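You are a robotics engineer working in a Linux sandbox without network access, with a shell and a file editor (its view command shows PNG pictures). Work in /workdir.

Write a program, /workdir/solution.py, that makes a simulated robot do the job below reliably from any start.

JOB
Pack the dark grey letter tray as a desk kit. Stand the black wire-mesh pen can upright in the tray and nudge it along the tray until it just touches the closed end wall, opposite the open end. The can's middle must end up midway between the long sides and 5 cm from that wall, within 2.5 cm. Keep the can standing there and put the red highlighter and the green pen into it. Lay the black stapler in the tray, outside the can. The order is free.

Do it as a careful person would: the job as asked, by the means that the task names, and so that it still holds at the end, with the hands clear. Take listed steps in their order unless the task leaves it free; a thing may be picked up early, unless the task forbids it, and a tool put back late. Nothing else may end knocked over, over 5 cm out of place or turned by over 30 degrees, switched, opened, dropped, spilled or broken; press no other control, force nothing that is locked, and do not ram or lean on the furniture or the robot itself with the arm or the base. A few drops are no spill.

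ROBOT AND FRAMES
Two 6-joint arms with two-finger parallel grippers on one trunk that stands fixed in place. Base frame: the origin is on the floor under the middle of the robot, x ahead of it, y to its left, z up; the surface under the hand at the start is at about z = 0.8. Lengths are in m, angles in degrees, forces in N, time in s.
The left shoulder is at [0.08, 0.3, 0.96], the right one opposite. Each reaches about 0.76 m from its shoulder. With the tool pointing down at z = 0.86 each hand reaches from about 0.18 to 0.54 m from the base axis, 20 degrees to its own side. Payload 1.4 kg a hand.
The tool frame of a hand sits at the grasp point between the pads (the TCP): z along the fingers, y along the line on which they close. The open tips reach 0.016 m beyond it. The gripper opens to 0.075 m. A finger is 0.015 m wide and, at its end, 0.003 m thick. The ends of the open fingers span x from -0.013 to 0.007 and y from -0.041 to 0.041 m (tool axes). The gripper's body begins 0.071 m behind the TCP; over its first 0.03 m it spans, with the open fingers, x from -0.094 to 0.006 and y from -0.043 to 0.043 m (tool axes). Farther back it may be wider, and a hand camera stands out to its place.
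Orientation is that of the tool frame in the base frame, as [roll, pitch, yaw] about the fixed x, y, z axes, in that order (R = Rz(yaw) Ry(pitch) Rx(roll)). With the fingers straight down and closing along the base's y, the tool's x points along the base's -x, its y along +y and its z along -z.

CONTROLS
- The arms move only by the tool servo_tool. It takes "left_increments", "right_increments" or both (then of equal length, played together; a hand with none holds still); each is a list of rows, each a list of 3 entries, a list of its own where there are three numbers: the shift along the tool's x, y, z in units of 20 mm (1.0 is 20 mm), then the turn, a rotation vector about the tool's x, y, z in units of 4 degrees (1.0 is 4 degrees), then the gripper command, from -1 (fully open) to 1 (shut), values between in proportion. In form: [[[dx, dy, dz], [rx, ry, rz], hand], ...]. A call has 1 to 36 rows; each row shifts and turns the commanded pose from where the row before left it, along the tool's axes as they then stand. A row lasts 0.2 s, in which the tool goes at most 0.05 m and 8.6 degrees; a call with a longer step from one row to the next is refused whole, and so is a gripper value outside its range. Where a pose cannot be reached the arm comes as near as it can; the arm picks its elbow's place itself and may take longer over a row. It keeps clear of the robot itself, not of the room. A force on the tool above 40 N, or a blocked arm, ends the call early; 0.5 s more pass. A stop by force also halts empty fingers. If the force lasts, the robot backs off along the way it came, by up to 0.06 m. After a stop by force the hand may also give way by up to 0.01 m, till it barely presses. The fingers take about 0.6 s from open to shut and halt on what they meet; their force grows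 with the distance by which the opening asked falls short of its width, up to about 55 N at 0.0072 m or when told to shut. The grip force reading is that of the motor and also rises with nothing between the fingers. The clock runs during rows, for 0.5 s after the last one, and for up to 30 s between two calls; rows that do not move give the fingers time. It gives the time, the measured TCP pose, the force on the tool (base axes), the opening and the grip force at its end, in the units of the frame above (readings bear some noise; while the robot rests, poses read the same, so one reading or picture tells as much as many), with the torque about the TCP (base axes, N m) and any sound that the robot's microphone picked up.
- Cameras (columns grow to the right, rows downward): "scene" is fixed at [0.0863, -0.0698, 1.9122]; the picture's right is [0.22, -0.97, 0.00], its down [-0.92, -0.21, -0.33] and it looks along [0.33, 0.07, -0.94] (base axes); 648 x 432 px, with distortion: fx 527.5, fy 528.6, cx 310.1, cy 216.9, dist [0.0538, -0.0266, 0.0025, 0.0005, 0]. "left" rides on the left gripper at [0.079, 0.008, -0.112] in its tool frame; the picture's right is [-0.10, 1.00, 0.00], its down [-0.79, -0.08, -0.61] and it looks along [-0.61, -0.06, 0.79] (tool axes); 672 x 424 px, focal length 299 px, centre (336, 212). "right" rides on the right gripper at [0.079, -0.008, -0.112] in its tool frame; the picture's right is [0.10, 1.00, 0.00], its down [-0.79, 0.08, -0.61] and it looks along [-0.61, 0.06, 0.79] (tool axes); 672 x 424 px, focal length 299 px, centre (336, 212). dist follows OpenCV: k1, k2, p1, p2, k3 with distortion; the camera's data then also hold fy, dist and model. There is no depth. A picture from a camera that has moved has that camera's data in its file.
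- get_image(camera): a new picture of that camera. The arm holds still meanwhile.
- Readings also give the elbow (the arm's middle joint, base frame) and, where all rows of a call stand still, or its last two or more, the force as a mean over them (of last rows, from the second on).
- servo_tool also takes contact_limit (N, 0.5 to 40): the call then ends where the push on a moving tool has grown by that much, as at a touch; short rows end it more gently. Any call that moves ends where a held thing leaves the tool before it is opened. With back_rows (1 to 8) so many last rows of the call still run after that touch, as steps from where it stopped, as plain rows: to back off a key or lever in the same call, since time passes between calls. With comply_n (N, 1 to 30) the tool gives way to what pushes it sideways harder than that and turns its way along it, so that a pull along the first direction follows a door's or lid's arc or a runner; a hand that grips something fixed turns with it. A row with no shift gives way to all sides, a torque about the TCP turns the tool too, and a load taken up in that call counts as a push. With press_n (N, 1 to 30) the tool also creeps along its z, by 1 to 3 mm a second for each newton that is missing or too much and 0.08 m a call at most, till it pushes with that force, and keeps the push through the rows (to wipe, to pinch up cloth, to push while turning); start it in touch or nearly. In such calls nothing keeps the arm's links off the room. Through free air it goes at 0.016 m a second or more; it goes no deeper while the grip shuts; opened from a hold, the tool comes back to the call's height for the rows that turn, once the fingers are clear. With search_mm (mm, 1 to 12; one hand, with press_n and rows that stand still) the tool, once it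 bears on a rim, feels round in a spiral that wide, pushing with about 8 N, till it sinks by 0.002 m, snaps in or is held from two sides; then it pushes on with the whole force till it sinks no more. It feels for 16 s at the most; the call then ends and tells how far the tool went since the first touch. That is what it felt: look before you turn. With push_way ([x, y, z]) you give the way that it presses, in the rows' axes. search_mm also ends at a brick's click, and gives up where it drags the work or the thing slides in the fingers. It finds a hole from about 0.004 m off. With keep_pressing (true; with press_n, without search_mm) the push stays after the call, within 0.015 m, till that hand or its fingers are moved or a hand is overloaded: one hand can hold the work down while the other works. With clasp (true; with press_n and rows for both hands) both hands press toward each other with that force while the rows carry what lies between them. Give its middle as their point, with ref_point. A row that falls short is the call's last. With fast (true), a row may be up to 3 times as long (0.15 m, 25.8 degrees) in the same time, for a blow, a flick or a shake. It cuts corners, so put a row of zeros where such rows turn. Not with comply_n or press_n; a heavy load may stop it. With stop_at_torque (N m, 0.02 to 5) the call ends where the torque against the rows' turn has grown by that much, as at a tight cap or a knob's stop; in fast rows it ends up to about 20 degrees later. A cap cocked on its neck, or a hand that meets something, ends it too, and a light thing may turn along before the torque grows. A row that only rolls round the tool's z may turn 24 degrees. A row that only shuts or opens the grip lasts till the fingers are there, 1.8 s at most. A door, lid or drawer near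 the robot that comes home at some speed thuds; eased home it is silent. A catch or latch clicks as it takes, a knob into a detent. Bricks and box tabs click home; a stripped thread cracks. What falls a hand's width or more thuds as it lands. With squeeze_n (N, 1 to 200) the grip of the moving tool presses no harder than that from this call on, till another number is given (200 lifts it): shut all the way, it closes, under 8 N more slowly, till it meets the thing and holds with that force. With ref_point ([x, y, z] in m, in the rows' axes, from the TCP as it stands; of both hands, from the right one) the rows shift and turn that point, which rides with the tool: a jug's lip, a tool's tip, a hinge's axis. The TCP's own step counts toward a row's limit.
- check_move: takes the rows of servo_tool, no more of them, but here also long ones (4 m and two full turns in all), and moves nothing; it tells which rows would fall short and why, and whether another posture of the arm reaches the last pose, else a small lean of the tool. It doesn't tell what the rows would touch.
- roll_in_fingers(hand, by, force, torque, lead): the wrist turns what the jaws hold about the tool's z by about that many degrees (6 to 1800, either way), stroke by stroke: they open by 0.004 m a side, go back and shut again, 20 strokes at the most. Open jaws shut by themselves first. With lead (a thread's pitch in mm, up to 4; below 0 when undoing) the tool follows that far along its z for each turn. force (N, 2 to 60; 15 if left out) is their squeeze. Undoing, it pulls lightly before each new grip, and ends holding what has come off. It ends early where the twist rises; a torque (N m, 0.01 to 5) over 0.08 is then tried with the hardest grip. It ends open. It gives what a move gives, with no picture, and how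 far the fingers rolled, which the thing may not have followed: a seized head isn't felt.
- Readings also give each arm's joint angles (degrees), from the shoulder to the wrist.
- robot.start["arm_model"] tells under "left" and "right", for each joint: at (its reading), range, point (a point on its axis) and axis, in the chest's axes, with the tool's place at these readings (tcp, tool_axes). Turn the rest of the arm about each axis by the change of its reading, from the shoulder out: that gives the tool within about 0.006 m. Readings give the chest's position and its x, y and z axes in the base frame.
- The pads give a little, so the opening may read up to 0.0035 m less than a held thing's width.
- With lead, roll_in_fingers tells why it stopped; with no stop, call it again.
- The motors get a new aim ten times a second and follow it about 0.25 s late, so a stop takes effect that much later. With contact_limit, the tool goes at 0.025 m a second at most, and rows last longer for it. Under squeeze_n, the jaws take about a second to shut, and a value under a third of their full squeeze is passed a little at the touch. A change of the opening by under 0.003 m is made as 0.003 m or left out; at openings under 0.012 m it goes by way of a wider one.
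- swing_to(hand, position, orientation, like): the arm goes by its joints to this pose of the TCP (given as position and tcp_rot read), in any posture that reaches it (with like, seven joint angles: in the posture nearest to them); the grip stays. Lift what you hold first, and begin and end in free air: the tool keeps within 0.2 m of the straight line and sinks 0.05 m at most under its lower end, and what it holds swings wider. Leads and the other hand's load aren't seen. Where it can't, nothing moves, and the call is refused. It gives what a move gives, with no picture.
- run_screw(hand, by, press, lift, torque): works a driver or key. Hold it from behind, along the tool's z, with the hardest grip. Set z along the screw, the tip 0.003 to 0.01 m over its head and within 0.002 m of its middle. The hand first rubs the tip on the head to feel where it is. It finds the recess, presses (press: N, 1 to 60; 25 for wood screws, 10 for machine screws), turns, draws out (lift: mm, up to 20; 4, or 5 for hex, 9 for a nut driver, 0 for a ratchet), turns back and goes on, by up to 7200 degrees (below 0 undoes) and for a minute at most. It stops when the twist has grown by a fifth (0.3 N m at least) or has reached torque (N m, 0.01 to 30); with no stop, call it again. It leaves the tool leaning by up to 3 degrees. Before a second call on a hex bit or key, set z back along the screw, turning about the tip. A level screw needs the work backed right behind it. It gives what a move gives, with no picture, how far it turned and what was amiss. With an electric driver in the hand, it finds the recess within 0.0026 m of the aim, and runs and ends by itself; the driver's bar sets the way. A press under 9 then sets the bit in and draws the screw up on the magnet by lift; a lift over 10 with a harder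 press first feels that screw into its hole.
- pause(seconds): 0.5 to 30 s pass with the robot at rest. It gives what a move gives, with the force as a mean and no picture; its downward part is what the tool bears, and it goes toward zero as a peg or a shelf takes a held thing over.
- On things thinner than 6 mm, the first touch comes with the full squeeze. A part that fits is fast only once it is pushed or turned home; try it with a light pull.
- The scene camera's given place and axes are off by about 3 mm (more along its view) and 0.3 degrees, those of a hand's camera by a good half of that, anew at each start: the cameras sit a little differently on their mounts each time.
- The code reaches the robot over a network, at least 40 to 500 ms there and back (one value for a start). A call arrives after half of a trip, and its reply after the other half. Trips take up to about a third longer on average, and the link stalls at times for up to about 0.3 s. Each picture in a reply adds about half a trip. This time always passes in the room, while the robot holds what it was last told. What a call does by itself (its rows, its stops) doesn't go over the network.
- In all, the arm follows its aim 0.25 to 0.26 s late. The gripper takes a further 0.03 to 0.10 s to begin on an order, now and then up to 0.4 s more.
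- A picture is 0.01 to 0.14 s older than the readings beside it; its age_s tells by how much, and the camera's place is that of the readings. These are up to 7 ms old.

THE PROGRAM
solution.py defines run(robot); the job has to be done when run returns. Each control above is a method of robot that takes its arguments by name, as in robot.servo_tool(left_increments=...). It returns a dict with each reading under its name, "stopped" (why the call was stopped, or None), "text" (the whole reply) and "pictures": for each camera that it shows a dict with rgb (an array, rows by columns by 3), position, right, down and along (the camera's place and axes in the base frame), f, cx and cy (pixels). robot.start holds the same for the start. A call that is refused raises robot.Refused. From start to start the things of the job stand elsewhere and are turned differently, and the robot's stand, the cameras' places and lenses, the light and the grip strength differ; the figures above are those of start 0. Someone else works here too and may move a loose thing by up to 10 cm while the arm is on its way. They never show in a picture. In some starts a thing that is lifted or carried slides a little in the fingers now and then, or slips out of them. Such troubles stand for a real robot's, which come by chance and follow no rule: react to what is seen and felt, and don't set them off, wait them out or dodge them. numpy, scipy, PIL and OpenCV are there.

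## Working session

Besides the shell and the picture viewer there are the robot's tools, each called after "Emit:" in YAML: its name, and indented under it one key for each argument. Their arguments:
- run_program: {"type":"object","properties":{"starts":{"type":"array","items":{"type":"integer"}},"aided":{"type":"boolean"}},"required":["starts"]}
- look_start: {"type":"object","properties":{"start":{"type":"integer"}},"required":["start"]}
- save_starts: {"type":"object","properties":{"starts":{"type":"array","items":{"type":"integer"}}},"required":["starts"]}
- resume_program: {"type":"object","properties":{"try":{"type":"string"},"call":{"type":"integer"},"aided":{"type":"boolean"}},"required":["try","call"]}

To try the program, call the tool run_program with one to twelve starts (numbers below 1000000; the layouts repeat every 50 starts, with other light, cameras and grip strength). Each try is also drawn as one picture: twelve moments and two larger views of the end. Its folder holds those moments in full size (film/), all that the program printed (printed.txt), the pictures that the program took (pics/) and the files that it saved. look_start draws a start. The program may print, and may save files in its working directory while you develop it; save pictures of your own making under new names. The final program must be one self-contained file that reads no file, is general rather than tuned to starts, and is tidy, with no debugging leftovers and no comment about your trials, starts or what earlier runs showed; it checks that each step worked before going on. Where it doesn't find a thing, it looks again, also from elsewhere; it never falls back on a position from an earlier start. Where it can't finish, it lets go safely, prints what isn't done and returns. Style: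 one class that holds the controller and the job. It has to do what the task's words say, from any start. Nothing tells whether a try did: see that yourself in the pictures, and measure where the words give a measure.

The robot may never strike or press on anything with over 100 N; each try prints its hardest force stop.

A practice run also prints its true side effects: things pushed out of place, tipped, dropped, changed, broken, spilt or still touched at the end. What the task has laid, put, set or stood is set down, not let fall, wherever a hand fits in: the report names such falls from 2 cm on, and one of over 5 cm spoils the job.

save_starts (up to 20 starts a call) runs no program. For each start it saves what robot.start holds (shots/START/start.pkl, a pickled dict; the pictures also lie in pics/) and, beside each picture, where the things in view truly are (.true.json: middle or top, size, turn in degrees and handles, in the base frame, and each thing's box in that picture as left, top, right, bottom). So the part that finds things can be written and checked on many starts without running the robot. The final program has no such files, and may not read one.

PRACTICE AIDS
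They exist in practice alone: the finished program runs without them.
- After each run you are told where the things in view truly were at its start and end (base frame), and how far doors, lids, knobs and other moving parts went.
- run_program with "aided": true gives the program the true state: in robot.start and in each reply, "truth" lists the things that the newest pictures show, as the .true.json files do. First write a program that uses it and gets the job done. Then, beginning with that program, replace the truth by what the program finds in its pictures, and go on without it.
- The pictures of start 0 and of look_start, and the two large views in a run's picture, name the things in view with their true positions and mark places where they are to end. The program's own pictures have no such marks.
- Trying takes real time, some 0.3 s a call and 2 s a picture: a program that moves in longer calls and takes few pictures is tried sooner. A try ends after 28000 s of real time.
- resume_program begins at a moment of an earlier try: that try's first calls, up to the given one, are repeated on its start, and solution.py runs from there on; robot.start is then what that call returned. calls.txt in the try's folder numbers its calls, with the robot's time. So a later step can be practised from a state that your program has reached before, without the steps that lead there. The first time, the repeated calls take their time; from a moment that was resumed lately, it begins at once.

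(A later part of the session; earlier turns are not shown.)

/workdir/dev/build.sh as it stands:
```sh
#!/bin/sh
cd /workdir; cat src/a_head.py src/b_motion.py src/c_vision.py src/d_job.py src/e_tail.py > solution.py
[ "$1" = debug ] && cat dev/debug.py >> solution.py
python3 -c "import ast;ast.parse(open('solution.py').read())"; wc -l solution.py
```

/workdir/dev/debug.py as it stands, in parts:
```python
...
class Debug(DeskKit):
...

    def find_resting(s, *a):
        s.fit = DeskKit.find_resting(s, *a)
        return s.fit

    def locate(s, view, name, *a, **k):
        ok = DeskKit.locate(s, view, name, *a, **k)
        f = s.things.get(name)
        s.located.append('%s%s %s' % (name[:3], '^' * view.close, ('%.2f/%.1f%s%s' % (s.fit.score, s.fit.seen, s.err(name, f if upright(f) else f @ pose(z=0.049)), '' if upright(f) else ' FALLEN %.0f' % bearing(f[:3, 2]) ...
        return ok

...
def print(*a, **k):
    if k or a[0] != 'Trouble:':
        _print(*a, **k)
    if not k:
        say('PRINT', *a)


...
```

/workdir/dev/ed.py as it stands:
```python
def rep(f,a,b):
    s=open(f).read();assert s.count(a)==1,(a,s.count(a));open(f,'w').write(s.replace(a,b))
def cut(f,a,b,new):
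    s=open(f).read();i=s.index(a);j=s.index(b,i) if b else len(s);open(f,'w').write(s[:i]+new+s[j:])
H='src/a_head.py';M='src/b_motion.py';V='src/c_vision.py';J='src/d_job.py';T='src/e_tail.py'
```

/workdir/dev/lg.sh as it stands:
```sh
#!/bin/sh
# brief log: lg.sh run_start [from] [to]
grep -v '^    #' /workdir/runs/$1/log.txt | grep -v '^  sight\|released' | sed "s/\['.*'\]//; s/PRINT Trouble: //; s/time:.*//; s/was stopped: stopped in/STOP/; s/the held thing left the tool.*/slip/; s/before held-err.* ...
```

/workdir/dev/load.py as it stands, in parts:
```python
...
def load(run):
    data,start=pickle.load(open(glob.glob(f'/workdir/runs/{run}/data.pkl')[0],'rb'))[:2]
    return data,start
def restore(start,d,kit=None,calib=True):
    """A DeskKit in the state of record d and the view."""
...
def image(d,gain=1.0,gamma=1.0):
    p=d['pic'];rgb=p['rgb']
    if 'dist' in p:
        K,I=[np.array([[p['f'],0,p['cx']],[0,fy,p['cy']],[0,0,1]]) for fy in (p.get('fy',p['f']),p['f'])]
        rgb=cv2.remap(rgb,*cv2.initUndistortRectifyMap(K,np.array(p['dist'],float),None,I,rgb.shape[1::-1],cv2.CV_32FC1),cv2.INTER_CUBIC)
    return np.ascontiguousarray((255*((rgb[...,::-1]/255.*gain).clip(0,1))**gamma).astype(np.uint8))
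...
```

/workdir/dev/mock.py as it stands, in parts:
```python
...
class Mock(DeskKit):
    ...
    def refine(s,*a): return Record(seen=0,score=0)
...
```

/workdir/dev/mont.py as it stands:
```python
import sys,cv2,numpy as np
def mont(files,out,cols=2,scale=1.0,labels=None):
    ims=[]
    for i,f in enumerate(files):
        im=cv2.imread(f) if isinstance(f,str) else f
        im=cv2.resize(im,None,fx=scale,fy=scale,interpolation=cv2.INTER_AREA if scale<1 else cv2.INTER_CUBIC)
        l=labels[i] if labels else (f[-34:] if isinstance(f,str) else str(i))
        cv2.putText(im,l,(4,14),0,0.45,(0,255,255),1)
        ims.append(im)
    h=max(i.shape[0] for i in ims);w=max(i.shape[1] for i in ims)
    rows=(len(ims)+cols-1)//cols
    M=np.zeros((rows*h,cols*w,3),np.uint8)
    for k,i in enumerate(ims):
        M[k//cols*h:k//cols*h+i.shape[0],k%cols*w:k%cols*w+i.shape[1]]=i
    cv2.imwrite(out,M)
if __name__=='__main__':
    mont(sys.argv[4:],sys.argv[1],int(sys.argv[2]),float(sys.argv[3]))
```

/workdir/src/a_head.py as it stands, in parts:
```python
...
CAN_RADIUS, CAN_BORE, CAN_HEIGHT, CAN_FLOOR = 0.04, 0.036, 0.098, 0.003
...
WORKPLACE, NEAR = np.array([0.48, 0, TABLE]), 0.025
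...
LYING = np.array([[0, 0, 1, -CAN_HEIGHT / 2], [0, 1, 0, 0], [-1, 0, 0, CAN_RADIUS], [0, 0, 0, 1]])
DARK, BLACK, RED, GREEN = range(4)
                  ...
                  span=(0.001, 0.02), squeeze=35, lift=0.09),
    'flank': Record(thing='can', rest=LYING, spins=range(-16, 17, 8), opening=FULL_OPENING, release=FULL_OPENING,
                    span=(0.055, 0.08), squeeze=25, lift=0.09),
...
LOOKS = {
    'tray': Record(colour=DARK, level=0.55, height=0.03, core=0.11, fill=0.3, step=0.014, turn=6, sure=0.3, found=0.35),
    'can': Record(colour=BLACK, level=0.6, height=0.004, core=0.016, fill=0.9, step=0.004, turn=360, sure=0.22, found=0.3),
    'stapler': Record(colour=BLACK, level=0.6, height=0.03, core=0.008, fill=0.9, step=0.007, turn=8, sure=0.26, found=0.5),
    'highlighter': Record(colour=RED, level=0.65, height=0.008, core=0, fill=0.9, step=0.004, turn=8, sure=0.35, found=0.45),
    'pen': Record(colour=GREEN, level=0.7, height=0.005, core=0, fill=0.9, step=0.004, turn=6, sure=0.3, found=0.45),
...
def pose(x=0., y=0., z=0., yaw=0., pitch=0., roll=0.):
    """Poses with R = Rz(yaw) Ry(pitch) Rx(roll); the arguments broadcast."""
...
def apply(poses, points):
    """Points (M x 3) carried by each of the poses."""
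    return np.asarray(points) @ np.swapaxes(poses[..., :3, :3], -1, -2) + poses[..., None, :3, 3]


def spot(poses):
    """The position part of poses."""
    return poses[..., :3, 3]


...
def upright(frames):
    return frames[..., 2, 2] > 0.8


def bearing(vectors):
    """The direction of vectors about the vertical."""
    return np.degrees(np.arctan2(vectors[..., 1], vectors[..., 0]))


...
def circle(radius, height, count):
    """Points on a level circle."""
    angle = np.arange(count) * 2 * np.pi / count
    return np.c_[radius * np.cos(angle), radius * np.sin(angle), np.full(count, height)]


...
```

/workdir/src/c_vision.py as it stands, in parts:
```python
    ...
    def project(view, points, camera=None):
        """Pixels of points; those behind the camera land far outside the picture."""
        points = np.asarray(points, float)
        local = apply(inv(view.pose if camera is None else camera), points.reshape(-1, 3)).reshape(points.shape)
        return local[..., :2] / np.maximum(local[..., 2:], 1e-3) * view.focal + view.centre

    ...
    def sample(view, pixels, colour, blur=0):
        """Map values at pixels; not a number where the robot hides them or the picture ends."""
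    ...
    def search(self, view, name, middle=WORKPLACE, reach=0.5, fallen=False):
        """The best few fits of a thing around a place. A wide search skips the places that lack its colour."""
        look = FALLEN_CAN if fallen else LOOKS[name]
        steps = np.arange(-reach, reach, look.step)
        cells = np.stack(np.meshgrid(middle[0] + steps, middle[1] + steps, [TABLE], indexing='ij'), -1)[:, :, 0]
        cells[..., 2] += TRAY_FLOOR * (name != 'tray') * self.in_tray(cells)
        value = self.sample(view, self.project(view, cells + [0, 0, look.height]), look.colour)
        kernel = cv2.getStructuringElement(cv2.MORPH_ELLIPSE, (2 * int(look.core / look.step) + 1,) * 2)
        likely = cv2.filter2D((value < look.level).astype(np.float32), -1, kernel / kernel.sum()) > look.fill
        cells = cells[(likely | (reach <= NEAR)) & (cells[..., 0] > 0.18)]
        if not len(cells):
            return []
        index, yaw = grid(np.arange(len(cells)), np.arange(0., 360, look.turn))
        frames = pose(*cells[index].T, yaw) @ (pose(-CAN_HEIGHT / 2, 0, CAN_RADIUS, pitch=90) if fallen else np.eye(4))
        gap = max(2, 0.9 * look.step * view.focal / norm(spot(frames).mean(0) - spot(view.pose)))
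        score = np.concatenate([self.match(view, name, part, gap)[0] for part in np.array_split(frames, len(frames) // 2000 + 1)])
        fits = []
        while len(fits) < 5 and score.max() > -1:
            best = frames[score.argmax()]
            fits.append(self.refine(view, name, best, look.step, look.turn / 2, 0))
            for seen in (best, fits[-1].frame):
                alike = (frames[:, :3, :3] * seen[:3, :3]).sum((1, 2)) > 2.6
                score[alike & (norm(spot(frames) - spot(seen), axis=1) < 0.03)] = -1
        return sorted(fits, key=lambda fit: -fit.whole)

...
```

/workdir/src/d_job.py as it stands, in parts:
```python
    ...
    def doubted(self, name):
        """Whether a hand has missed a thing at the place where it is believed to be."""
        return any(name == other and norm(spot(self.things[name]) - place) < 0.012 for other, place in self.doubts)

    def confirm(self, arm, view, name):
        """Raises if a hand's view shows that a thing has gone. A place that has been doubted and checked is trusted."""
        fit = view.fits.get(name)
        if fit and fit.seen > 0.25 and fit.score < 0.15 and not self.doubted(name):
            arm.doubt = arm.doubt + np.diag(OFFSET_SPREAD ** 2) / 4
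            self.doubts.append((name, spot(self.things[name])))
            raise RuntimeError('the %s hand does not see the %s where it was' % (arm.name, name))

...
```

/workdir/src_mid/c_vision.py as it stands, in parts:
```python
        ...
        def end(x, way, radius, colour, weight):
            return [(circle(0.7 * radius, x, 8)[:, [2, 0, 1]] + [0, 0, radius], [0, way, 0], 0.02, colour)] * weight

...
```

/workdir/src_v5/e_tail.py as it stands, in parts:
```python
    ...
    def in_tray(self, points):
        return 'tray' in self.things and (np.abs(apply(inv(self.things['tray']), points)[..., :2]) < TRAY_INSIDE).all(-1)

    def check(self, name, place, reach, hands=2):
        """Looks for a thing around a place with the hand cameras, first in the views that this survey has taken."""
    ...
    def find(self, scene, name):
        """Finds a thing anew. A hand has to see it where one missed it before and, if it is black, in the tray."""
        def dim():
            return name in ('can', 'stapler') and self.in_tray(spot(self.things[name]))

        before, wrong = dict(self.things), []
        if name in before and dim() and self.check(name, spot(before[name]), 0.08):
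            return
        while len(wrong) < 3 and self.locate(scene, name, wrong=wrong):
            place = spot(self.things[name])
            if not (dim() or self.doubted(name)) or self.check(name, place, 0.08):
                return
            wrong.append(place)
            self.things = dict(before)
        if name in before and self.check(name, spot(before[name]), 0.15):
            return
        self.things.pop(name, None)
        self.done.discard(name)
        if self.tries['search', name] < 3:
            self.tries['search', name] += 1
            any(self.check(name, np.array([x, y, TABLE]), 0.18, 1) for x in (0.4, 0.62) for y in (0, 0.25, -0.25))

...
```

View /workdir/runs/015_start8/film.png

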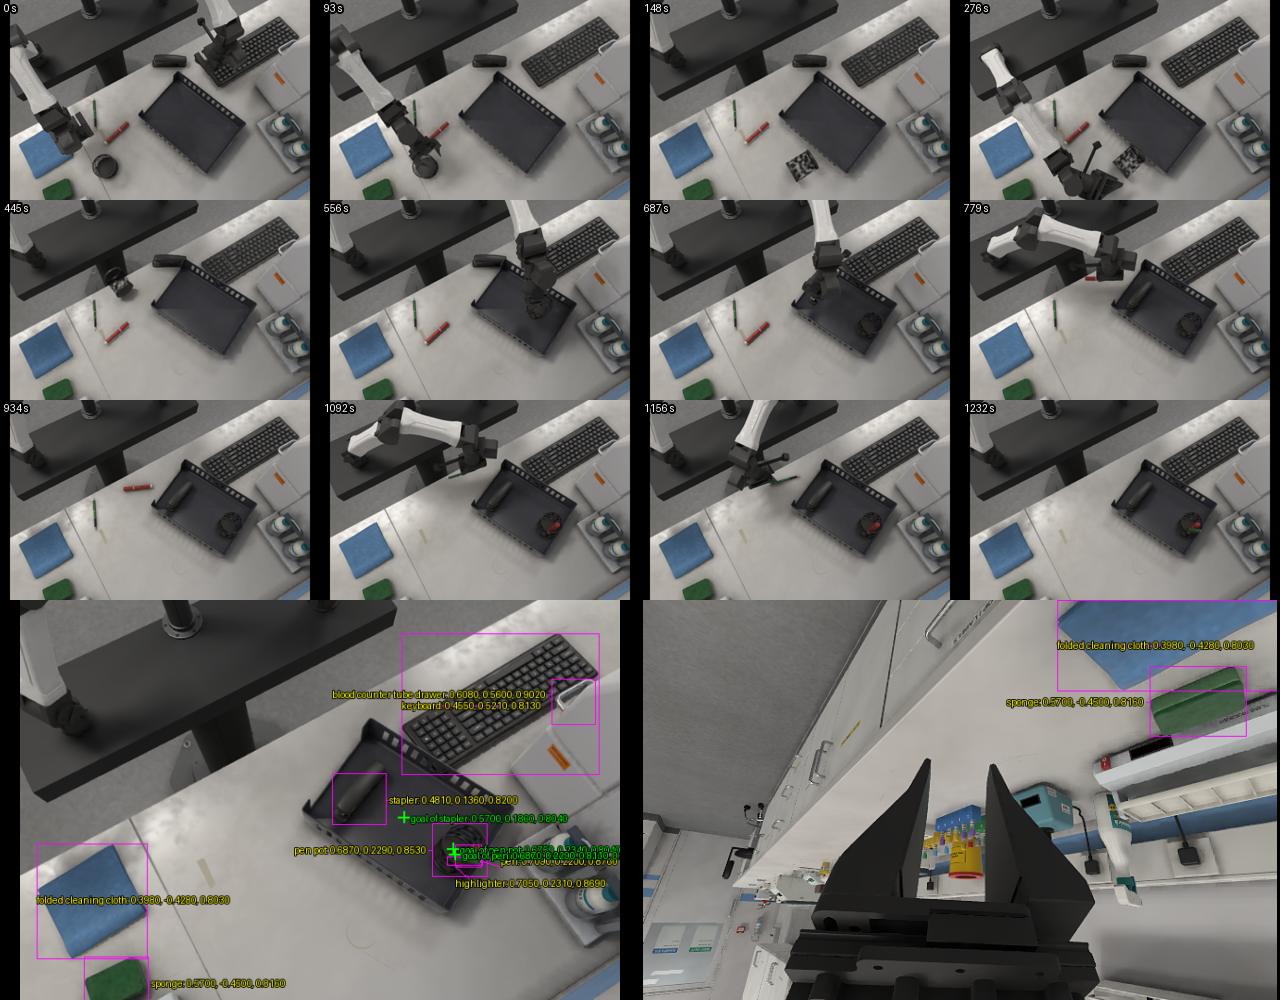

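```bash
cd /workdir && export OMP_NUM_THREADS=1 OPENBLAS_NUM_THREADS=1 && cat > dev/f2.py <<'E'
from load import *
from mont import mont
ims=[]
FLIP=inv(LYING)@pose(yaw=180)@LYING
disc=np.vstack([circle(r,0.001,n) for r,n in((0.008,6),(0.018,12),(0.028,18))])
for run in sys.argv[1:]:
    data,start=load(run);s=None
    for d in data:
        t=d['truth'].get('pen pot')
        if not t or abs(t.get('tilt',0)-90)>6 or t['centre'][2]>0.846 or any(a['load'] for a in d['arms']): continue
        for a in d['arms']: a['load']=None
        s,arm,view=restore(start,d,s)
        f=pose(*t['centre'][:2],t['centre'][2]-0.04,t['yaw']-90)@LYING
        fit=s.refine(view,'can',f,0.006,4)
        if fit.seen<0.3: continue
        fit2=s.refine(view,'can',fit.frame@FLIP,0.003,2)
        ends=np.array([fit.frame,fit.frame@FLIP])
        v=s.sample(view,s.project(view,apply(ends,disc)),BLACK)
        line=spot(view.pose)-spot(ends);c=np.abs(line@fit.frame[:3,2])/norm(line,axis=1)
        print(run,d['call'],d['cam'],d['where'][:18],'bear %.0f'%bearing(fit.frame[:3,2]),'score %.2f %.2f'%(fit.score,fit2.score),'disc',np.nanmean(v,1).round(2),'p75',np.nanpercentile(v,75,axis=1).round(2),'seen',np.isfinite(v).mean(1).round(1),'cos',c.round(2))
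        im=image(d,1.3,0.8);p=s.project(view,np.array(t['centre']));h=int(view.focal*0.085/norm(line[0]))
        im=cv2.getRectSubPix(im,(2*h,2*h),tuple(map(float,p)));im=cv2.resize(im,(200,200),interpolation=cv2.INTER_CUBIC)
        cv2.putText(im,str(d['call']),(2,14),0,0.5,(0,255,255));ims.append(im)
ims=ims[:36];ims+=[ims[0]*0]*(-len(ims)%6)
cv2.imwrite('v/m.png',np.vstack([np.hstack(ims[i:i+6]) for i in range(0,len(ims),6)]))
E
python3 dev/f2.py 015_start8 011_start4 2>&1 | grep -v Warn
```

```text
  print(run,d['call'],d['cam'],d['where'][:18],'bear %.0f'%bearing(fit.frame[:3,2]),'score %.2f %.2f'%(fit.score,fit2.score),'disc',np.nanmean(v,1).round(2),'p75',np.nanpercentile(v,75,axis=1).round(2),'seen',np.isfinite(v).mean(1).round(1),'cos',c.round(2))
  return fnb._ureduce(a,
015_start8 4 scene survey<survey<_run bear 90 score 0.38 0.49 disc [0.55 0.35] p75 [0.58 0.39] seen [1. 1.] cos [0.02 0.12]
015_start8 7 left check<<genexpr><fi bear 80 score 0.25 0.15 disc [0.34 0.74] p75 [0.48 0.83] seen [1. 1.] cos [0.35 0.17]
015_start8 11 left check<<genexpr><fi bear 91 score 0.70 0.49 disc [0.22 0.78] p75 [0.25 0.83] seen [0.9 1. ] cos [0.61 0.47]
015_start8 17 scene calibrate<_run_cod bear 90 score 0.41 0.53 disc [0.56 0.35] p75 [0.59 0.39] seen [1. 1.] cos [0.02 0.12]
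015_start8 20 left show<calibrate bear 92 score 0.51 0.34 disc [0.23 0.74] p75 [0.26 0.83] seen [1. 1.] cos [0.47 0.31]
015_start8 27 right show<calibrate bear 91 score 0.50 0.46 disc [0.49 0.57] p75 [0.51 0.71] seen [0.1 1. ] cos [0.22 0.41]
015_start8 30 right show<calibrate bear 92 score 0.76 0.42 disc [0.27  nan] p75 [0.29  nan] seen [1. 0.] cos [0.33 0.16]
015_start8 32 scene survey<survey<_run bear 90 score 0.36 0.48 disc [0.59 0.34] p75 [0.62 0.38] seen [1. 1.] cos [0.02 0.12]
015_start8 37 right show<approach<pick bear 91 score 0.37 0.26 disc [0.35 0.52] p75 [0.41 0.63] seen [1. 1.] cos [0.1  0.25]
015_start8 39 scene approach<pick bear 90 score 0.41 0.51 disc [0.51 0.34] p75 [0.54 0.37] seen [1. 1.] cos [0.02 0.12]
015_start8 43 right descend<pick bear 92 score 0.39 0.32 disc [0.24  nan] p75 [0.28  nan] seen [0.9 0. ] cos [0.1  0.51]
015_start8 50 scene survey<survey<_run bear 102 score 0.33 0.39 disc [0.53 0.34] p75 [0.59 0.38] seen [1. 1.] cos [0.06 0.15]
015_start8 55 right show<approach<pick bear 104 score 0.35 0.26 disc [0.29 0.34] p75 [0.33 0.38] seen [1. 1.] cos [0.1  0.25]
015_start8 57 scene approach<pick bear 101 score 0.32 0.41 disc [0.51 0.32] p75 [0.55 0.36] seen [1. 1.] cos [0.06 0.15]
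015_start8 68 scene survey<survey<_run bear 112 score 0.33 0.35 disc [0.52 0.31] p75 [0.57 0.36] seen [1. 1.] cos [0.11 0.19]
015_start8 72 right show<approach<pick bear 111 score 0.33 0.21 disc [0.3 0.6] p75 [0.33 0.78] seen [1. 1.] cos [0.14 0.5 ]
015_start8 74 scene approach<pick bear 111 score 0.36 0.34 disc [0.47 0.31] p75 [0.52 0.35] seen [1. 1.] cos [0.11 0.19]
015_start8 76 right descend<pick bear 113 score 0.54 0.32 disc [0.3 nan] p75 [0.28  nan] seen [1. 0.] cos [0.07 0.61]
015_start8 78 right descend<pick bear 111 score 0.66 0.34 disc [0.31  nan] p75 [0.31  nan] seen [0.9 0. ] cos [0.09 0.61]
015_start8 85 scene survey<survey<_run bear 113 score 0.36 0.33 disc [0.52 0.35] p75 [0.54 0.41] seen [1. 1.] cos [0.14 0.23]
015_start8 86 scene survey<survey<_run bear 114 score 0.40 0.33 disc [0.49 0.35] p75 [0.52 0.4 ] seen [1. 1.] cos [0.14 0.23]
015_start8 91 left show<approach<pick bear 114 score 0.56 0.33 disc [0.18 0.71] p75 [0.19 0.83] seen [1. 1.] cos [0.7  0.51]
015_start8 93 scene approach<pick bear 113 score 0.40 0.30 disc [0.5  0.32] p75 [0.52 0.37] seen [1.  0.6] cos [0.14 0.23]
015_start8 95 left descend<pick bear 114 score 0.65 0.54 disc [0.36 0.74] p75 [0.64 0.83] seen [1.  0.2] cos [0.93 0.8 ]
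015_start8 97 left descend<pick bear 114 score 0.63 0.57 disc [0.4  0.66] p75 [0.83 0.83] seen [1.  0.6] cos [0.94 0.81]
015_start8 108 scene survey<survey<_run bear -173 score 0.30 0.15 disc [0.27 0.29] p75 [0.27 0.38] seen [1. 1.] cos [0.34 0.41]
015_start8 112 right check<find<survey< bear -175 score 0.42 0.19 disc [0.25 0.28] p75 [0.26 0.4 ] seen [1.  0.6] cos [0.39 0.57]
015_start8 118 left show<approach<pick bear -175 score 0.77 0.36 disc [0.27  nan] p75 [0.3 nan] seen [1. 0.] cos [0.36 0.  ]
015_start8 122 left descend<pick bear -175 score 0.32 0.38 disc [0.24 0.28] p75 [0.26 0.31] seen [1. 1.] cos [0.54 0.14]
015_start8 124 left descend<pick bear -179 score 0.34 0.37 disc [0.23 0.28] p75 [0.25 0.3 ] seen [1. 1.] cos [0.59 0.15]
015_start8 144 scene survey<survey<_run bear 90 score 0.43 0.46 disc [0.61 0.37] p75 [0.66 0.42] seen [1. 1.] cos [0.06 0.15]
015_start8 148 left show<approach<pick bear 93 score 0.55 0.44 disc [0.19 0.63] p75 [0.19 0.81] seen [0.8 1. ] cos [0.69 0.39]
015_start8 150 scene approach<pick bear 90 score 0.42 0.47 disc [0.61 0.36] p75 [0.66 0.41] seen [1. 1.] cos [0.06 0.15]
015_start8 152 left descend<pick bear 89 score 0.47 0.45 disc [0.16 0.63] p75 [0.16 0.83] seen [0.1 0.9] cos [0.7 0.3]
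015_start8 154 left descend<pick bear 91 score 0.48 0.40 disc [0.29 0.57] p75 [0.36 0.76] seen [0.4 0.6] cos [0.68 0.22]
011_start4 66 scene survey<survey<_run bear 84 score 0.37 0.47 disc [0.48 0.37] p75 [0.51 0.4 ] seen [1. 1.] cos [0.02 0.11]
011_start4 70 right show<approach<pick bear 83 score 0.36 0.29 disc [0.31 0.29] p75 [0.33 0.32] seen [1.  0.9] cos [0.08 0.45]
011_start4 72 scene approach<pick bear 84 score 0.37 0.48 disc [0.44 0.36] p75 [0.48 0.4 ] seen [1. 1.] cos [0.02 0.11]
011_start4 74 right descend<pick bear 82 score 0.61 0.42 disc [0.37  nan] p75 [0.39  nan] seen [1. 0.] cos [0.01 0.58]
```

View /workdir/v/m.png

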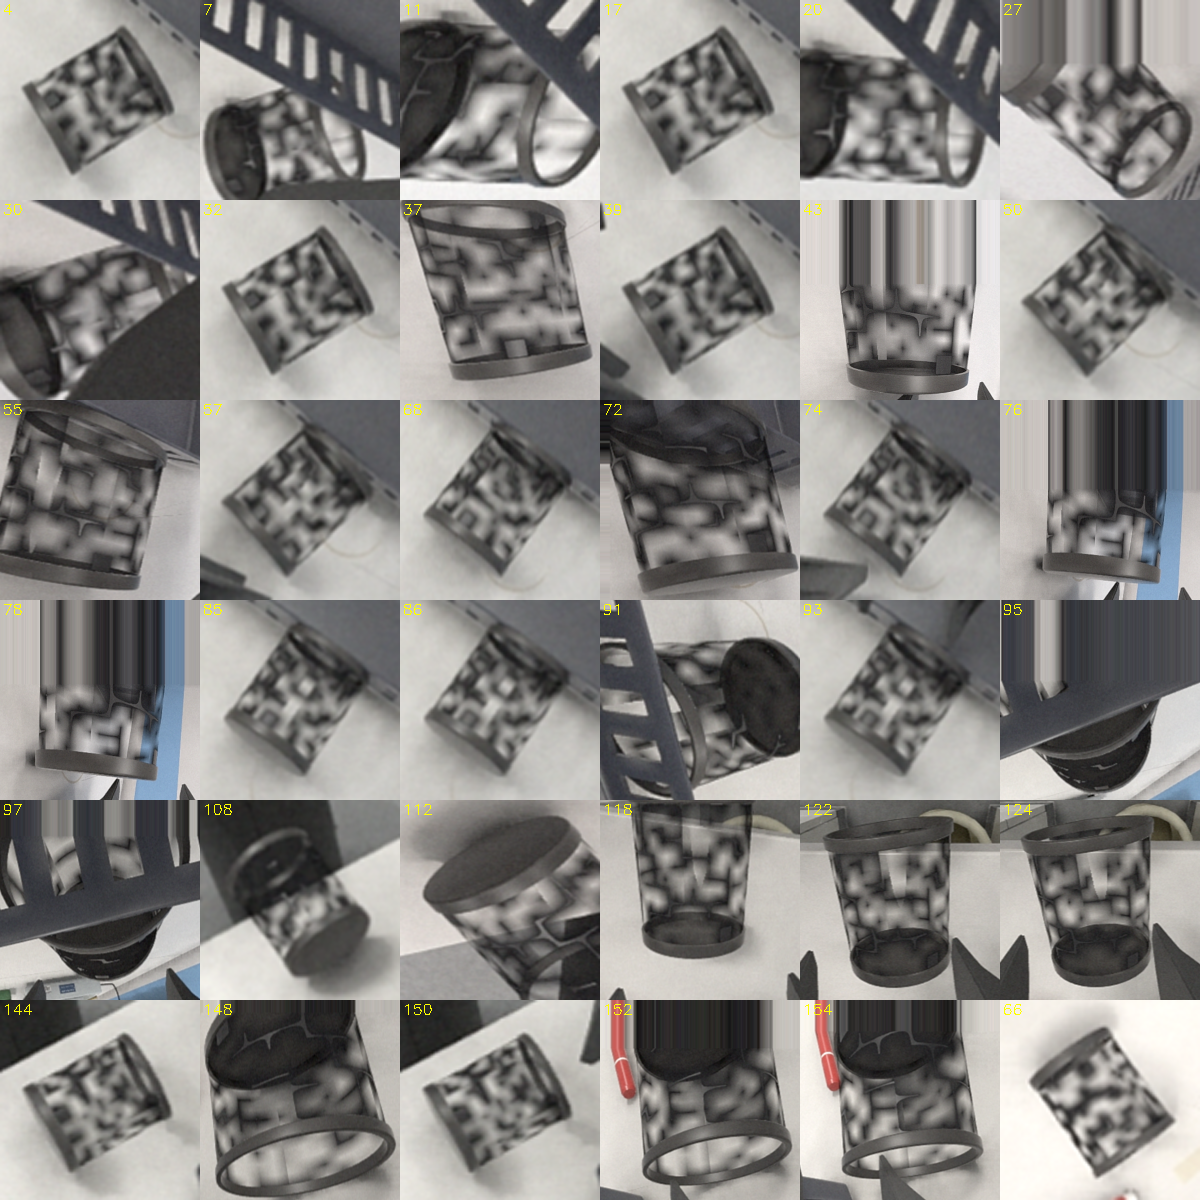

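```bash
cd /workdir && cat > dev/p11.py <<'E'
import sys;sys.path.insert(0,'dev')
from ed import *
rep(H,"spins=range(-16, 17, 8)","spins=range(-32, 33, 8)")
rep(H,'''def bearing(vectors):''','''def ground(name, frame):
    """The point under a thing's middle, also for a can that has fallen over."""
    return spot(frame @ inv(LYING) if name == 'can' and not upright(frame) else frame)


def bearing(vectors):''')
rep(V,"pose(*cells[index].T, yaw) @ (pose(-CAN_HEIGHT / 2, 0, CAN_RADIUS, pitch=90) if fallen else np.eye(4))","pose(*cells[index].T, yaw) @ (LYING if fallen else np.eye(4))")
cut(V,'    def find_resting(','    def locate(','''    def face_mouth(self, view, fit):
        """The fit of a fallen can, turned end for end if a close view shows the solid bottom at the other end."""
        turned = self.refine(view, 'can', fit.frame @ inv(LYING) @ pose(yaw=180) @ LYING, 0.003, 2)
        disc = np.vstack([circle(radius, 0, 12) for radius in (0.012, 0.02, 0.028)])
        bottom, mouth = self.sample(view, self.project(view, apply(np.array([fit.frame, turned.frame]), disc)), BLACK)
        darker = np.nan_to_num(mouth - bottom).mean()
        return fit if fit.score + darker > turned.score else turned

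    def find_resting(self, view, name, middle, reach, wrong):
        """The best fit of a thing on the table or in the tray, the more like its last pose the better, or None."""
        known = self.things.get(name)
        origin, leash = (WORKPLACE, 0.35) if known is None else (ground(name, known), 0.12)

        def away(fit, place):
            return norm((ground(name, fit.frame) - place)[:2])

        def worth(fit):
            alike = 1 if known is None else fit.frame[:3, 0] @ known[:3, 0]
            if fit.seen < 0.3 or name == 'tray' and alike < 0.5 or any(away(fit, place) < 0.02 for place in wrong):
                return 0
            bonus = (away(fit, origin) < 0.01) * (0.04 + 0.06 * (alike > 0.98)) - 1.5 * max(away(fit, origin) - leash, 0)
            return min(fit.score, fit.whole + 0.15) + bonus - 0.04 * (not upright(fit.frame))

        fits = self.search(view, name, middle, reach)
        if known is not None:
            fits += self.search(view, name, origin, NEAR) + [self.refine(view, name, known, 0.005, 3)]
        settled = [worth(fit) for fit in fits if known is None or away(fit, origin) < 0.01]
        if name == 'can' and max(settled, default=0) < LOOKS[name].found + 0.1 * (known is not None):
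            fits += self.search(view, name, middle, min(reach, 0.35), fallen=True)
        best = max(fits, key=worth, default=None)
        if not best or worth(best) <= LOOKS[name].found:
            return None
        return self.face_mouth(view, best) if view.close and name == 'can' and not upright(best.frame) else best

''')
rep(T,'''        """Finds a thing anew. A hand has to see it where one missed it before and, if it is black, in the tray."""
        def dim():
            return name in ('can', 'stapler') and self.in_tray(spot(self.things[name]))

        before, wrong = dict(self.things), []
        if name in before and dim() and self.check(name, spot(before[name]), 0.08):
            return
        while len(wrong) < 3 and self.locate(scene, name, wrong=wrong):
            place = spot(self.things[name])
            if not (dim() or self.doubted(name)) or self.check(name, place, 0.08):
                return
            wrong.append(place)
            self.things = dict(before)
        if name in before and self.check(name, spot(before[name]), 0.15):
''','''        """Finds a thing anew. A hand has to see it where one missed it before or where the scene camera sees poorly."""
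        def place():
            return ground(name, self.things[name])

        def dim():
            return name in ('can', 'stapler') and (self.in_tray(place()) or not upright(self.things[name]))

        before, wrong = dict(self.things), []
        if name in before and dim() and self.check(name, place(), 0.08):
            return
        while len(wrong) < 3 and self.locate(scene, name, wrong=wrong):
            if not (dim() or self.doubted(name)) or self.check(name, place(), 0.08):
                return
            wrong.append(place())
            self.things = dict(before)
        if name in before and self.check(name, place(), 0.15):
''')
rep(J,'''        fit = view.fits.get(name)
        if fit and fit.seen > 0.25 and fit.score < 0.15''','''        fit = view.fits.get(name)
        if fit and fit.seen > 0.25 and fit.score < 0.15''')
E
python3 dev/p11.py; export OMP_NUM_THREADS=1 OPENBLAS_NUM_THREADS=1; cat > dev/f3.py <<'E'
from load import *
FLIP=inv(LYING)@pose(yaw=180)@LYING
for run in sys.argv[1:]:
    data,start=load(run);s=None
    for d in data:
        t=d['truth'].get('pen pot')
        if d['cam']=='scene' or not t or abs(t.get('tilt',0)-90)>6 or t['centre'][2]>0.846 or any(a['load'] for a in d['arms']): continue
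        s,arm,view=restore(start,d,s)
        f=pose(*t['centre'][:2],t['centre'][2]-0.04,t['yaw']-90)@LYING
        o=[]
        for k in (f,f@FLIP):
            s.things['can']=k
            fit=s.find_resting(view,'can',ground('can',k),0.08,())
            o.append('none' if fit is None else 'UP' if upright(fit.frame) else '%.0f(%.2f,%.0fmm)'%(bearing(fit.frame[:3,2])-bearing(f[:3,2]),fit.score,1e3*norm(ground('can',fit.frame)-ground('can',f))))
        print(run,d['call'],d['where'][:18],o)
E
python3 dev/f3.py 015_start8 011_start4 2>&1
```

```text
015_start8 7 check<<genexpr><fi ['UP', 'UP']
015_start8 11 check<<genexpr><fi ['1(0.70,6mm)', '1(0.70,6mm)']
015_start8 15 check<<genexpr><fi ['none', 'none']
015_start8 20 show<calibrate ['-17(0.43,5mm)', '-17(0.43,5mm)']
015_start8 23 show<calibrate ['none', 'none']
015_start8 27 show<calibrate ['0(0.49,3mm)', '1(0.50,3mm)']
015_start8 30 show<calibrate ['2(0.76,20mm)', '2(0.76,20mm)']
015_start8 37 show<approach<pick ['1(0.37,7mm)', '1(0.37,7mm)']
015_start8 41 descend<pick ['-0(0.38,10mm)', '23(0.27,4mm)']
015_start8 43 descend<pick ['-1(0.39,12mm)', 'none']
015_start8 55 show<approach<pick ['2(0.34,9mm)', '-4(0.23,6mm)']
015_start8 59 descend<pick ['9(0.36,28mm)', '1(0.29,4mm)']
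015_start8 61 descend<pick ['-5(0.54,14mm)', '-6(0.36,2mm)']
015_start8 72 show<approach<pick ['0(0.36,8mm)', '0(0.36,8mm)']
015_start8 76 descend<pick ['2(0.54,6mm)', '1(0.56,10mm)']
015_start8 78 descend<pick ['-1(0.66,7mm)', '-1(0.66,6mm)']
015_start8 91 show<approach<pick ['1(0.59,12mm)', '1(0.59,12mm)']
015_start8 95 descend<pick ['1(0.62,8mm)', '1(0.65,8mm)']
015_start8 97 descend<pick ['1(0.63,3mm)', '1(0.63,3mm)']
015_start8 112 check<find<survey< ['-0(0.42,25mm)', 'none']
015_start8 118 show<approach<pick ['-0(0.77,21mm)', '-1(0.79,21mm)']
015_start8 122 descend<pick ['353(0.29,2mm)', '180(0.38,4mm)']
015_start8 124 descend<pick ['-3(0.34,1mm)', '-3(0.34,1mm)']
015_start8 148 show<approach<pick ['3(0.55,13mm)', '3(0.54,13mm)']
015_start8 152 descend<pick ['-1(0.47,7mm)', '-2(0.47,7mm)']
015_start8 154 descend<pick ['1(0.48,6mm)', '1(0.47,6mm)']
011_start4 70 show<approach<pick ['-1(0.37,7mm)', '-1(0.38,7mm)']
011_start4 74 descend<pick ['-1(0.61,2mm)', '-0(0.61,3mm)']
```

```bash
cd /workdir && dev/build.sh debug
```

```text
1626 solution.py
```

Emit:
resume_program:
  try: "014_start8"
  call: 40
  aided: true

```text
start 8: the program ran to its end; ended at 572 s after 147 calls; force stops 0; side effects: pen pot in tipped; pen pot in was dropped, not set down; picture: runs/016_start8/film.png
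truly, at the start (base frame, m): pen pot middle [0.585, -0.255, 0.849], turned 53.0 degrees; letter tray top [0.596, 0.113, 0.804], turned -71.0 degrees; highlighter middle [0.483, -0.162, 0.808], turned 103.0 degrees; pen middle [0.368, -0.204, 0.805], turned -24.0 degrees; stapler middle [0.325, 0.183, 0.816], turned 60.0 degrees; stapler arm middle [0.326, 0.184, 0.841], turned to -0.0 degrees (shut 0.0, open 9.0); folded cleaning cloth middle [0.398, -0.428, 0.803], its own corners [[0.316, -0.351, 0.801], [0.316, -0.358, 0.803], [0.32, -0.358, 0.804], [0.327, -0.354, 0.805]], 27% lying open; sponge middle [0.57, -0.45, 0.816]; keyboard middle [0.455, 0.521, 0.813], turned -88.0 degrees; top letter tray middle [0.596, 0.113, 0.835], turned -71.0 degrees; blood counter tube drawer middle [0.608, 0.56, 0.902], slid to 0.0 (shut 0.0, open 0.11); tube rocker middle [0.72, -0.5, 0.852], turned -90.0 degrees; tube rocker cradle middle [0.73, -0.5, 0.894], turned to 0.0 degrees (shut -22.0, open 22.0); tube rocker power switch middle [0.631, -0.605, 0.821], turned to -12.0 degrees (shut -12.0, open 12.0); counter's lyse bottle middle [0.785, 0.385, 0.884], turned -90.0 degrees; blood counter lyse feed arm middle [0.801, 0.385, 0.958], turned to -0.0 degrees (shut 0.0, open 90.0)
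truly, at the end (base frame, m): pen pot middle [0.757, -0.025, 0.84], turned -164.0 degrees; letter tray top [0.596, 0.114, 0.804], turned -71.0 degrees; highlighter middle [0.483, -0.162, 0.808], turned 103.0 degrees; pen middle [0.368, -0.204, 0.805], turned -24.0 degrees; stapler middle [0.539, 0.131, 0.82], turned 9.0 degrees; keyboard middle [0.455, 0.521, 0.813], turned -88.0 degrees; folded cleaning cloth middle [0.398, -0.428, 0.803], its own corners [[0.316, -0.351, 0.801], [0.316, -0.358, 0.803], [0.32, -0.358, 0.804], [0.327, -0.354, 0.805]], 27% lying open; blood counter tube drawer middle [0.608, 0.56, 0.902], slid to 0.0 (shut 0.0, open 0.11); sponge middle [0.57, -0.45, 0.816]
truly, parts that move: stapler arm turns from 0 (shut) to 9 (open) degrees: -0 at the start, -0 to -0 on the way, -0 at the end; blood counter tube drawer slides from 0 (shut) to 110 (open) mm: 0 at the start, 0 to 0 on the way, 0 at the end; tube rocker cradle turns from -22 (shut) to 22 (open) degrees: 0 at the start, 0 to 0 on the way, 0 at the end; tube rocker power switch turns from -12 (shut) to 12 (open) degrees: -12 at the start, -12 to -12 on the way, -12 at the end; blood counter lyse feed arm turns from 0 (shut) to 90 (open) degrees: -0 at the start, -0 to -0 on the way, -0 at the end; blood counter control key slides from 0 (shut) to 2 (open) mm: -0 at the start, -0 to -0 on the way, -0 at the end; blood counter clean key slides from 0 (shut) to 2 (open) mm: -0 at the start, -0 to -0 on the way, -0 at the end; blood counter count key slides from 0 (shut) to 2 (open) mm: -0 at the start, -0 to -0 on the way, -0 at the end
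Not done: can, nudge, highlighter, pen
```

```bash
cd /workdir; dev/lg.sh 016_start8 1 30; grep -n "^    #\|sight" runs/016_start8/log.txt | sed -n 14,45p | cut -c1-200
```

```text
SURVEY #8 tra 0.55/1.0[2 -5]-0 | can 0.48/1.0[-1 -1] FALLEN -90 | can^ 0.46/1.0[7 -4] FALLEN 90 | sta 0.89/1.0[0 -4]+0 | hig 0.62/1.0[-0 -0]+2 | pen 0.67/1.0[1 0]+0 [] can in tray [15 -254 4
SURVEY #29 tra 0.54/1.0[2 -6]-0 | can^ 0.45/1.0[9 -3] FALLEN 89 | sta 0.89/1.0[0 -4]+0 | hig 0.63/1.0[0 -0]+2 | pen 0.66/1.0[1 0]+0 [] can in tray [17 -253 40] true [25 -206 -13]
PLAN can FLANKright 5.8 stand [427 -91 840]
  MOVED #41 pen pot [687 -73 840] by [4 1 -1] yaw -180.0 179.0 tilt 90
  landed -4
  MOVED #42 pen pot [691 -72 839] by [2 1 0] yaw 179.0 179.0 tilt 90
  load #43 can 0.47/0.9 change [-0 0 0] [ 0.  0. -0.]   [4 -4 2] tilt 90/90
  STOP #45 travel<show<approach<put 
the right arm STOP row 7 (right hand): slip
  MOVED #46 pen pot [636 -66 840] by [-41 -10 0] yaw 14.0 14.0 tilt 90
  MOVED #47 pen pot [595 -76 840] by [-15 -4 0] yaw 14.0 14.0 tilt 90
SURVEY #58 tra 0.54/1.0[2 -5]-0 | can^ - | can^ 0.68/0.6[1 -10] FALLEN 105 | sta 0.89/1.0[0 -4]+0 | hig 0.63/1.0[-0 -0]+2 | pen 0.66/1.0[1 0]+0 [] can in tray [-83 -231 40] true [-78 -178 -1
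PLAN can FLANKright 5.8 stand [397 -49 840]
  MOVED #70 pen pot [580 -80 840] by [2 1 0] yaw 14.0 14.0 tilt 90
  landed -4
  MOVED #71 pen pot [582 -79 840] by [17 8 0] yaw 14.0 14.0 tilt 90
  STOP #72 withdraw<pick 
the right arm STOP row 1 (right hand): slip
  MOVED #73 pen pot [619 -65 840] by [82 24 0] yaw 16.0 -164.0 tilt 90
  MOVED #74 pen pot [701 -41 840] by [56 16 0] yaw -164.0 -164.0 tilt 90
SURVEY #84 tra 0.54/1.0[2 -5]-0 | can^ - | can^ - | can - | can^ 0.73/0.6[12 -4] FALLEN 106 | sta 0.89/1.0[0 -4]+0 | hig 0.63/1.0[-0 -0]+2 | pen 0.66/1.0[0 0]+0 [] can in tray [116 -234 40] 
found no way to move the can
SURVEY #89 tra 0.53/1.0[2 -6]+0 | can^ 0.45/1.0[8 -3] FALLEN -75 | sta 0.89/1.0[0 -4]+0 | hig 0.63/1.0[-0 -0]+2 | pen 0.66/1.0[1 0]+0 [] can in tray [117 -135 40] true [107 -184 -11]
found no way to move the can
SURVEY #94 tra 0.54/1.0[2 -5]-1 | can^ 0.53/1.0[8 -3] FALLEN 108 | sta 0.89/1.0[0 -4]+0 | hig 0.63/1.0[-0 -0]+2 | pen 0.66/1.0[1 0]+1 [] can in tray [114 -232 40] true [107 -184 -11]
found no way to move the can
SURVEY #99 tra 0.55/1.0[2 -5]-0 | can^ 0.49/1.0[7 -3] FALLEN -74 | sta 0.89/1.0[0 -4]+0 | hig 0.63/1.0[-0 -0]+2 | pen 0.66/1.0[1 0]+1 [] can in tray [116 -134 40] true [107 -184 -11]
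found no way to move the can
SURVEY #104 tra 0.54/1.0[2 -5]-0 | can^ 0.49/1.0[5 -3] FALLEN 109 | sta 0.89/1.0[0 -4]+0 | hig 0.63/1.0[-0 -0]+2 | pen 0.66/1.0[1 0]+1 [] can in tray [111 -231 40] true [107 -184 -11]
found no way to move the can
15:    #27 t184 r travel<check<find<survey<survey n23 at [514 -121 1019] e[-1 5 -2] a0.9 F[-10 -4 -4] w0.0745  
16:  sight #28 r check<find<survey<survey [20 26 69 51  1 17] off [ 0.1 -1.3  0.7 -2.  -0.2 -3.8] jump [1 -2 1] *tra 0.64/0.6[2 -5]-0
17:    #29 t190 r travel<park<check<find<survey n24 at [203 -510 1037] e[-4 0 -1] a0.7 F[2 -1 1] w0.0745  
20:    #30 t201 r jaws<pick n2 at [202 -510 1037] e[-0 0 -0] a0.1 F[2 -1 1] w0.0745  
21:    #32 t208 r travel<show<approach<pick n30 at [625 -51 955] e[-1 5 -1] a0.7 F[-5 -1 -1] w0.0745  
22:  sight #33 r show<approach<pick [ 19  55  42  54   4 107] off [-0.1 -0.8  0.9 -2.  -0.3 -3.7] jump [1 -2 -6] tra 0.66/0.3[2 -5]-0 *can 0.34/1.0[7 -53] hig 0.43/0.8[1 -0]+1
23:    #34 t211 r travel<approach<pick n4 at [668 -91 952] e[-1 -2 -4] a1.1 F[4 2 2] w0.0745  
24:    #36 t213 r descend<pick n5 at [675 -84 921] e[1 3 1] a0.5 F[-12 -3 -2] w0.0745  
25:  sight #37 r descend<pick [ 15  63  36  48   3 106] off [-0.2 -0.6  1.  -2.  -0.8 -3.8] jump [0 -2 -3] *can 0.48/0.9[7 -53]
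26:    #38 t216 r descend<pick n5 at [676 -88 894] e[-0 -2 -3] a0.2 F[10 3 2] w0.0745  
27:  sight #39 r descend<pick [ 15  64  37  46   4 105] off [ 0.  -0.6  0.9 -2.  -1.  -3.9] jump [-1 2 0] *can 0.47/0.9[7 -53]
28:    #40 t218 r land<land<descend<pick n4 at [678 -87 886] e[1 -0 8] a1.0 F[1 1 2] w0.0745  
30:    #41 t220 r land<land<descend<pick n7 at [679 -86 862] e[2 1 4] a0.8 F[-1 -1 2] w0.0746  
33:    #42 t221 r jaws<pick n2 at [682 -85 862] e[6 2 4] a1.5 F[4 1 2] w0.0712  
34:    #43 t223 r withdraw<pick n9 at [666 -90 932] e[-7 -2 -16] a2.9 F[15 3 0] w0.0706 held-err [4 -4 2] tilt 90/90 
39:    #46 t227 r jaws<recover<recover n2 at [643 -91 987] e[-0 0 -0] a0.3 F[-1 -0 0] w0.0468  
41:    #48 t239 r travel<park<survey<survey n52 at [207 -510 1038] e[-0 0 -0] a0.8 F[2 -4 5] w0.0468  
42:    #51 t248 r travel<check<find<survey<survey n29 at [572 -38 1063] e[3 0 -6] a0.4 F[-14 -4 -7] w0.0468  
43:  sight #52 r check<find<survey<survey [17 44 40 54 25 60] off [ 0.2 -0.8  0.7 -2.4 -0.7 -3.7] jump [0 2 5] *tra 0.65/0.4[2 -5]-0
44:    #54 t258 r travel<park<check<find<survey n37 at [208 -508 1039] e[1 2 1] a0.4 F[2 -3 4] w0.0468  
45:    #56 t267 l travel<check<find<survey<survey n33 at [482 -1 1042] e[-1 -2 1] a0.2 F[-5 6 -4] w0.0750  
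46:  sight #57 l check<find<survey<survey [-39  36  46  59  11   7] off [ 0.4  1.2 -0.7  2.6 -1.2 -1.8] jump [1 2 -2] *tra 0.85/0.4[2 -5]-0
47:    #58 t274 l travel<park<check<find<survey n29 at [208 511 1038] e[1 1 -1] a0.5 F[2 1 2] w0.0750  
50:    #59 t286 r jaws<pick n2 at [207 -507 1038] e[-2 1 -1] a0.4 F[0 0 -1] w0.0748  
51:    #61 t292 r travel<show<approach<pick n24 at [528 -119 944] e[1 -2 -4] a0.5 F[-0 -0 1] w0.0748  
52:  sight #62 r show<approach<pick [14 31 79 47  5 87] off [ 0.3 -1.2  1.2 -1.9 -2.  -4.3] jump [-3 -3 -2] tra 0.51/0.3[3 -7]-0 *can 0.42/1.0[13 -54] hig 0.49/0.9[-0 -0]+1 pen 0.27/0.2[1 0]+0
53:    #63 t295 r travel<approach<pick n4 at [569 -96 955] e[1 0 -0] a0.2 F[-6 -3 -1] w0.0748  
54:    #65 t297 r descend<pick n5 at [567 -96 919] e[-0 0 -1] a0.3 F[0 0 2] w0.0748  
55:  sight #66 r descend<pick [18 36 80 34  0 98] off [ 0.2 -1.2  1.4 -1.7 -1.7 -4.4] jump [-1 -1 -1] tra 0.56/0.3[2 -6]-0 *can 0.44/0.6[15 -54] hig 0.43/0.8[-1 -1]+0
56:    #67 t300 r descend<pick n5 at [569 -97 895] e[0 -0 -1] a0.2 F[0 0 2] w0.0748  
57:  sight #68 r descend<pick [17 37 83 29  0 97] off [ 0.1 -1.3  1.4 -1.7 -1.3 -4.2] jump [-0 0 0] tra 0.59/0.3[2 -6]-0 *can 0.42/0.7[15 -54] hig 0.43/0.8[-1 -1]+0
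58:    #69 t302 r land<land<descend<pick n4 at [568 -98 878] e[-1 -1 0] a0.3 F[1 -0 2] w0.0748  
```

```bash
cd /workdir && sed -n 59,68p runs/016_start8/log.txt | cut -c1-200; grep -n "land<\|jaws<pick\|withdraw<pick" runs/015_start8/log.txt | sed -n 13,26p | cut -c1-160; ls runs/016_start8/pics | sed -n 1,200p | grep png | tr '\n' ' '
```

```text
  MOVED #70 pen pot [580 -80 840] by [2 1 0] yaw 14.0 14.0 tilt 90
    #70 t304 r land<land<descend<pick n6 at [572 -96 862] e[4 1 4] a1.0 F[0 1 3] w0.0748  
  landed -4
  MOVED #71 pen pot [582 -79 840] by [17 8 0] yaw 14.0 14.0 tilt 90
    #71 t306 r jaws<pick n2 at [581 -90 871] e[13 7 13] a4.2 F[-3 -2 3] w0.0574  
  STOP #72 withdraw<pick time: 307.5 | left_position: [0.209, 0.518, 1.0416] | left_tcp_rot: [177.6, 33.1, -127.9] | left_contact_force: [0.7, -0.5, -0.3] | left_torque: [-0.01, 0.0, -0.03] | left_ope
PRINT Trouble: the right arm was stopped: stopped in row 1 (right hand): the held thing left the tool; the commanded pose is now the measured one
  MOVED #73 pen pot [619 -65 840] by [82 24 0] yaw 16.0 -164.0 tilt 90
    #73 t309 r jaws<recover<recover n2 at [584 -90 876] e[-2 -0 -2] a0.4 F[2 1 1] w0.0452  
  MOVED #74 pen pot [701 -41 840] by [56 16 0] yaw -164.0 -164.0 tilt 90
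84:    #80 t334 r land<land<descend<pick n3 at [697 -35 878] e[-0 0 1] a0.2 F[8 1 -4] w0.0524  
86:    #81 t336 r jaws<pick n2 at [697 -35 879] e[0 0 1] a0.3 F[5 -0 -3] w0.0000  
87:    #82 t338 r jaws<pick n2 at [697 -35 879] e[-0 1 1] a0.3 F[8 1 -3] w0.0516  
95:    #87 t376 l jaws<pick n2 at [206 511 1041] e[0 2 4] a0.9 F[-1 0 -0] w0.0750  
103:    #98 t400 l land<land<descend<pick n4 at [655 33 871] e[0 -1 -9] a0.5 F[10 -3 0] w0.0750  
104:    #99 t402 l land<land<descend<pick n4 at [655 35 869] e[0 1 8] a0.2 F[6 -2 0] w0.0750  
106:    #100 t403 l jaws<pick n2 at [655 35 869] e[-1 1 8] a0.3 F[4 -1 -0] w0.0728  
107:    #101 t406 l withdraw<pick n9 at [643 40 946] e[-4 2 -5] a1.6 F[13 -5 -0] w0.0728 held-err [-7 -5 2] tilt 93/93 
122:    #115 t459 l jaws<pick n2 at [207 509 1036] e[-1 -1 -0] a0.2 F[1 1 1] w0.0750  
130:    #125 t476 l land<land<descend<pick n4 at [311 -54 882] e[1 -1 0] a0.1 F[3 -4 2] w0.0750  
132:    #126 t478 l land<land<descend<pick n6 at [312 -54 864] e[1 -0 2] a0.7 F[1 -1 4] w0.0750  
134:    #127 t479 l jaws<pick n2 at [312 -54 864] e[1 -1 2] a0.7 F[1 -2 4] w0.0739  
135:    #128 t482 l withdraw<pick n9 at [311 -51 948] e[0 3 -4] a0.7 F[-5 6 -4] w0.0739 held-err [-1 -5 -4] tilt 90/91 
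145:    #138 t499 l land<land<descend<put n4 at [356 -45 882] e[1 0 1] a0.2 F[2 -1 1] w0.0738 held-err [-4 -11 -1] tilt 90/93 
057_scene.png 058_left.png 059_right.png 060_scene.png 061_right.png 064_right.png 067_scene.png 068_left.png 070_left.png 071_left.png 074_left.png 077_right.png 081_right.png 082_right.png 084_right.png 087_scene.png 088_right.png 090_right.png 095_right.png 097_right.png 099_scene.png 101_right.png 103_right.png 109_right.png 115_scene.png 116_right.png 118_right.png 122_left.png 124_left.png 128_right.png 131_right.png 133_scene.png 135_right.png 137_right.png 146_scene.png 147_right.png 149_right.png 151_left.png 154_left.png 156_scene.png 157_right.png 159_right.png 161_scene.png 162_right.png 164_right.png 166_scene.png 167_right.png 169_right.png 171_scene.png 172_right.png 174_right.png 176_scene.png 177_right.png 179_right.png 181_scene.png 182_right.png 184_right.png 187_left.png 190_left.png 192_scene.png 194_left.png 196_left.png 201_left.png 203_left.png 205_scene.png 207_left.png 209_left.png 215_scene.png 216_right.png 218_right.png 
```

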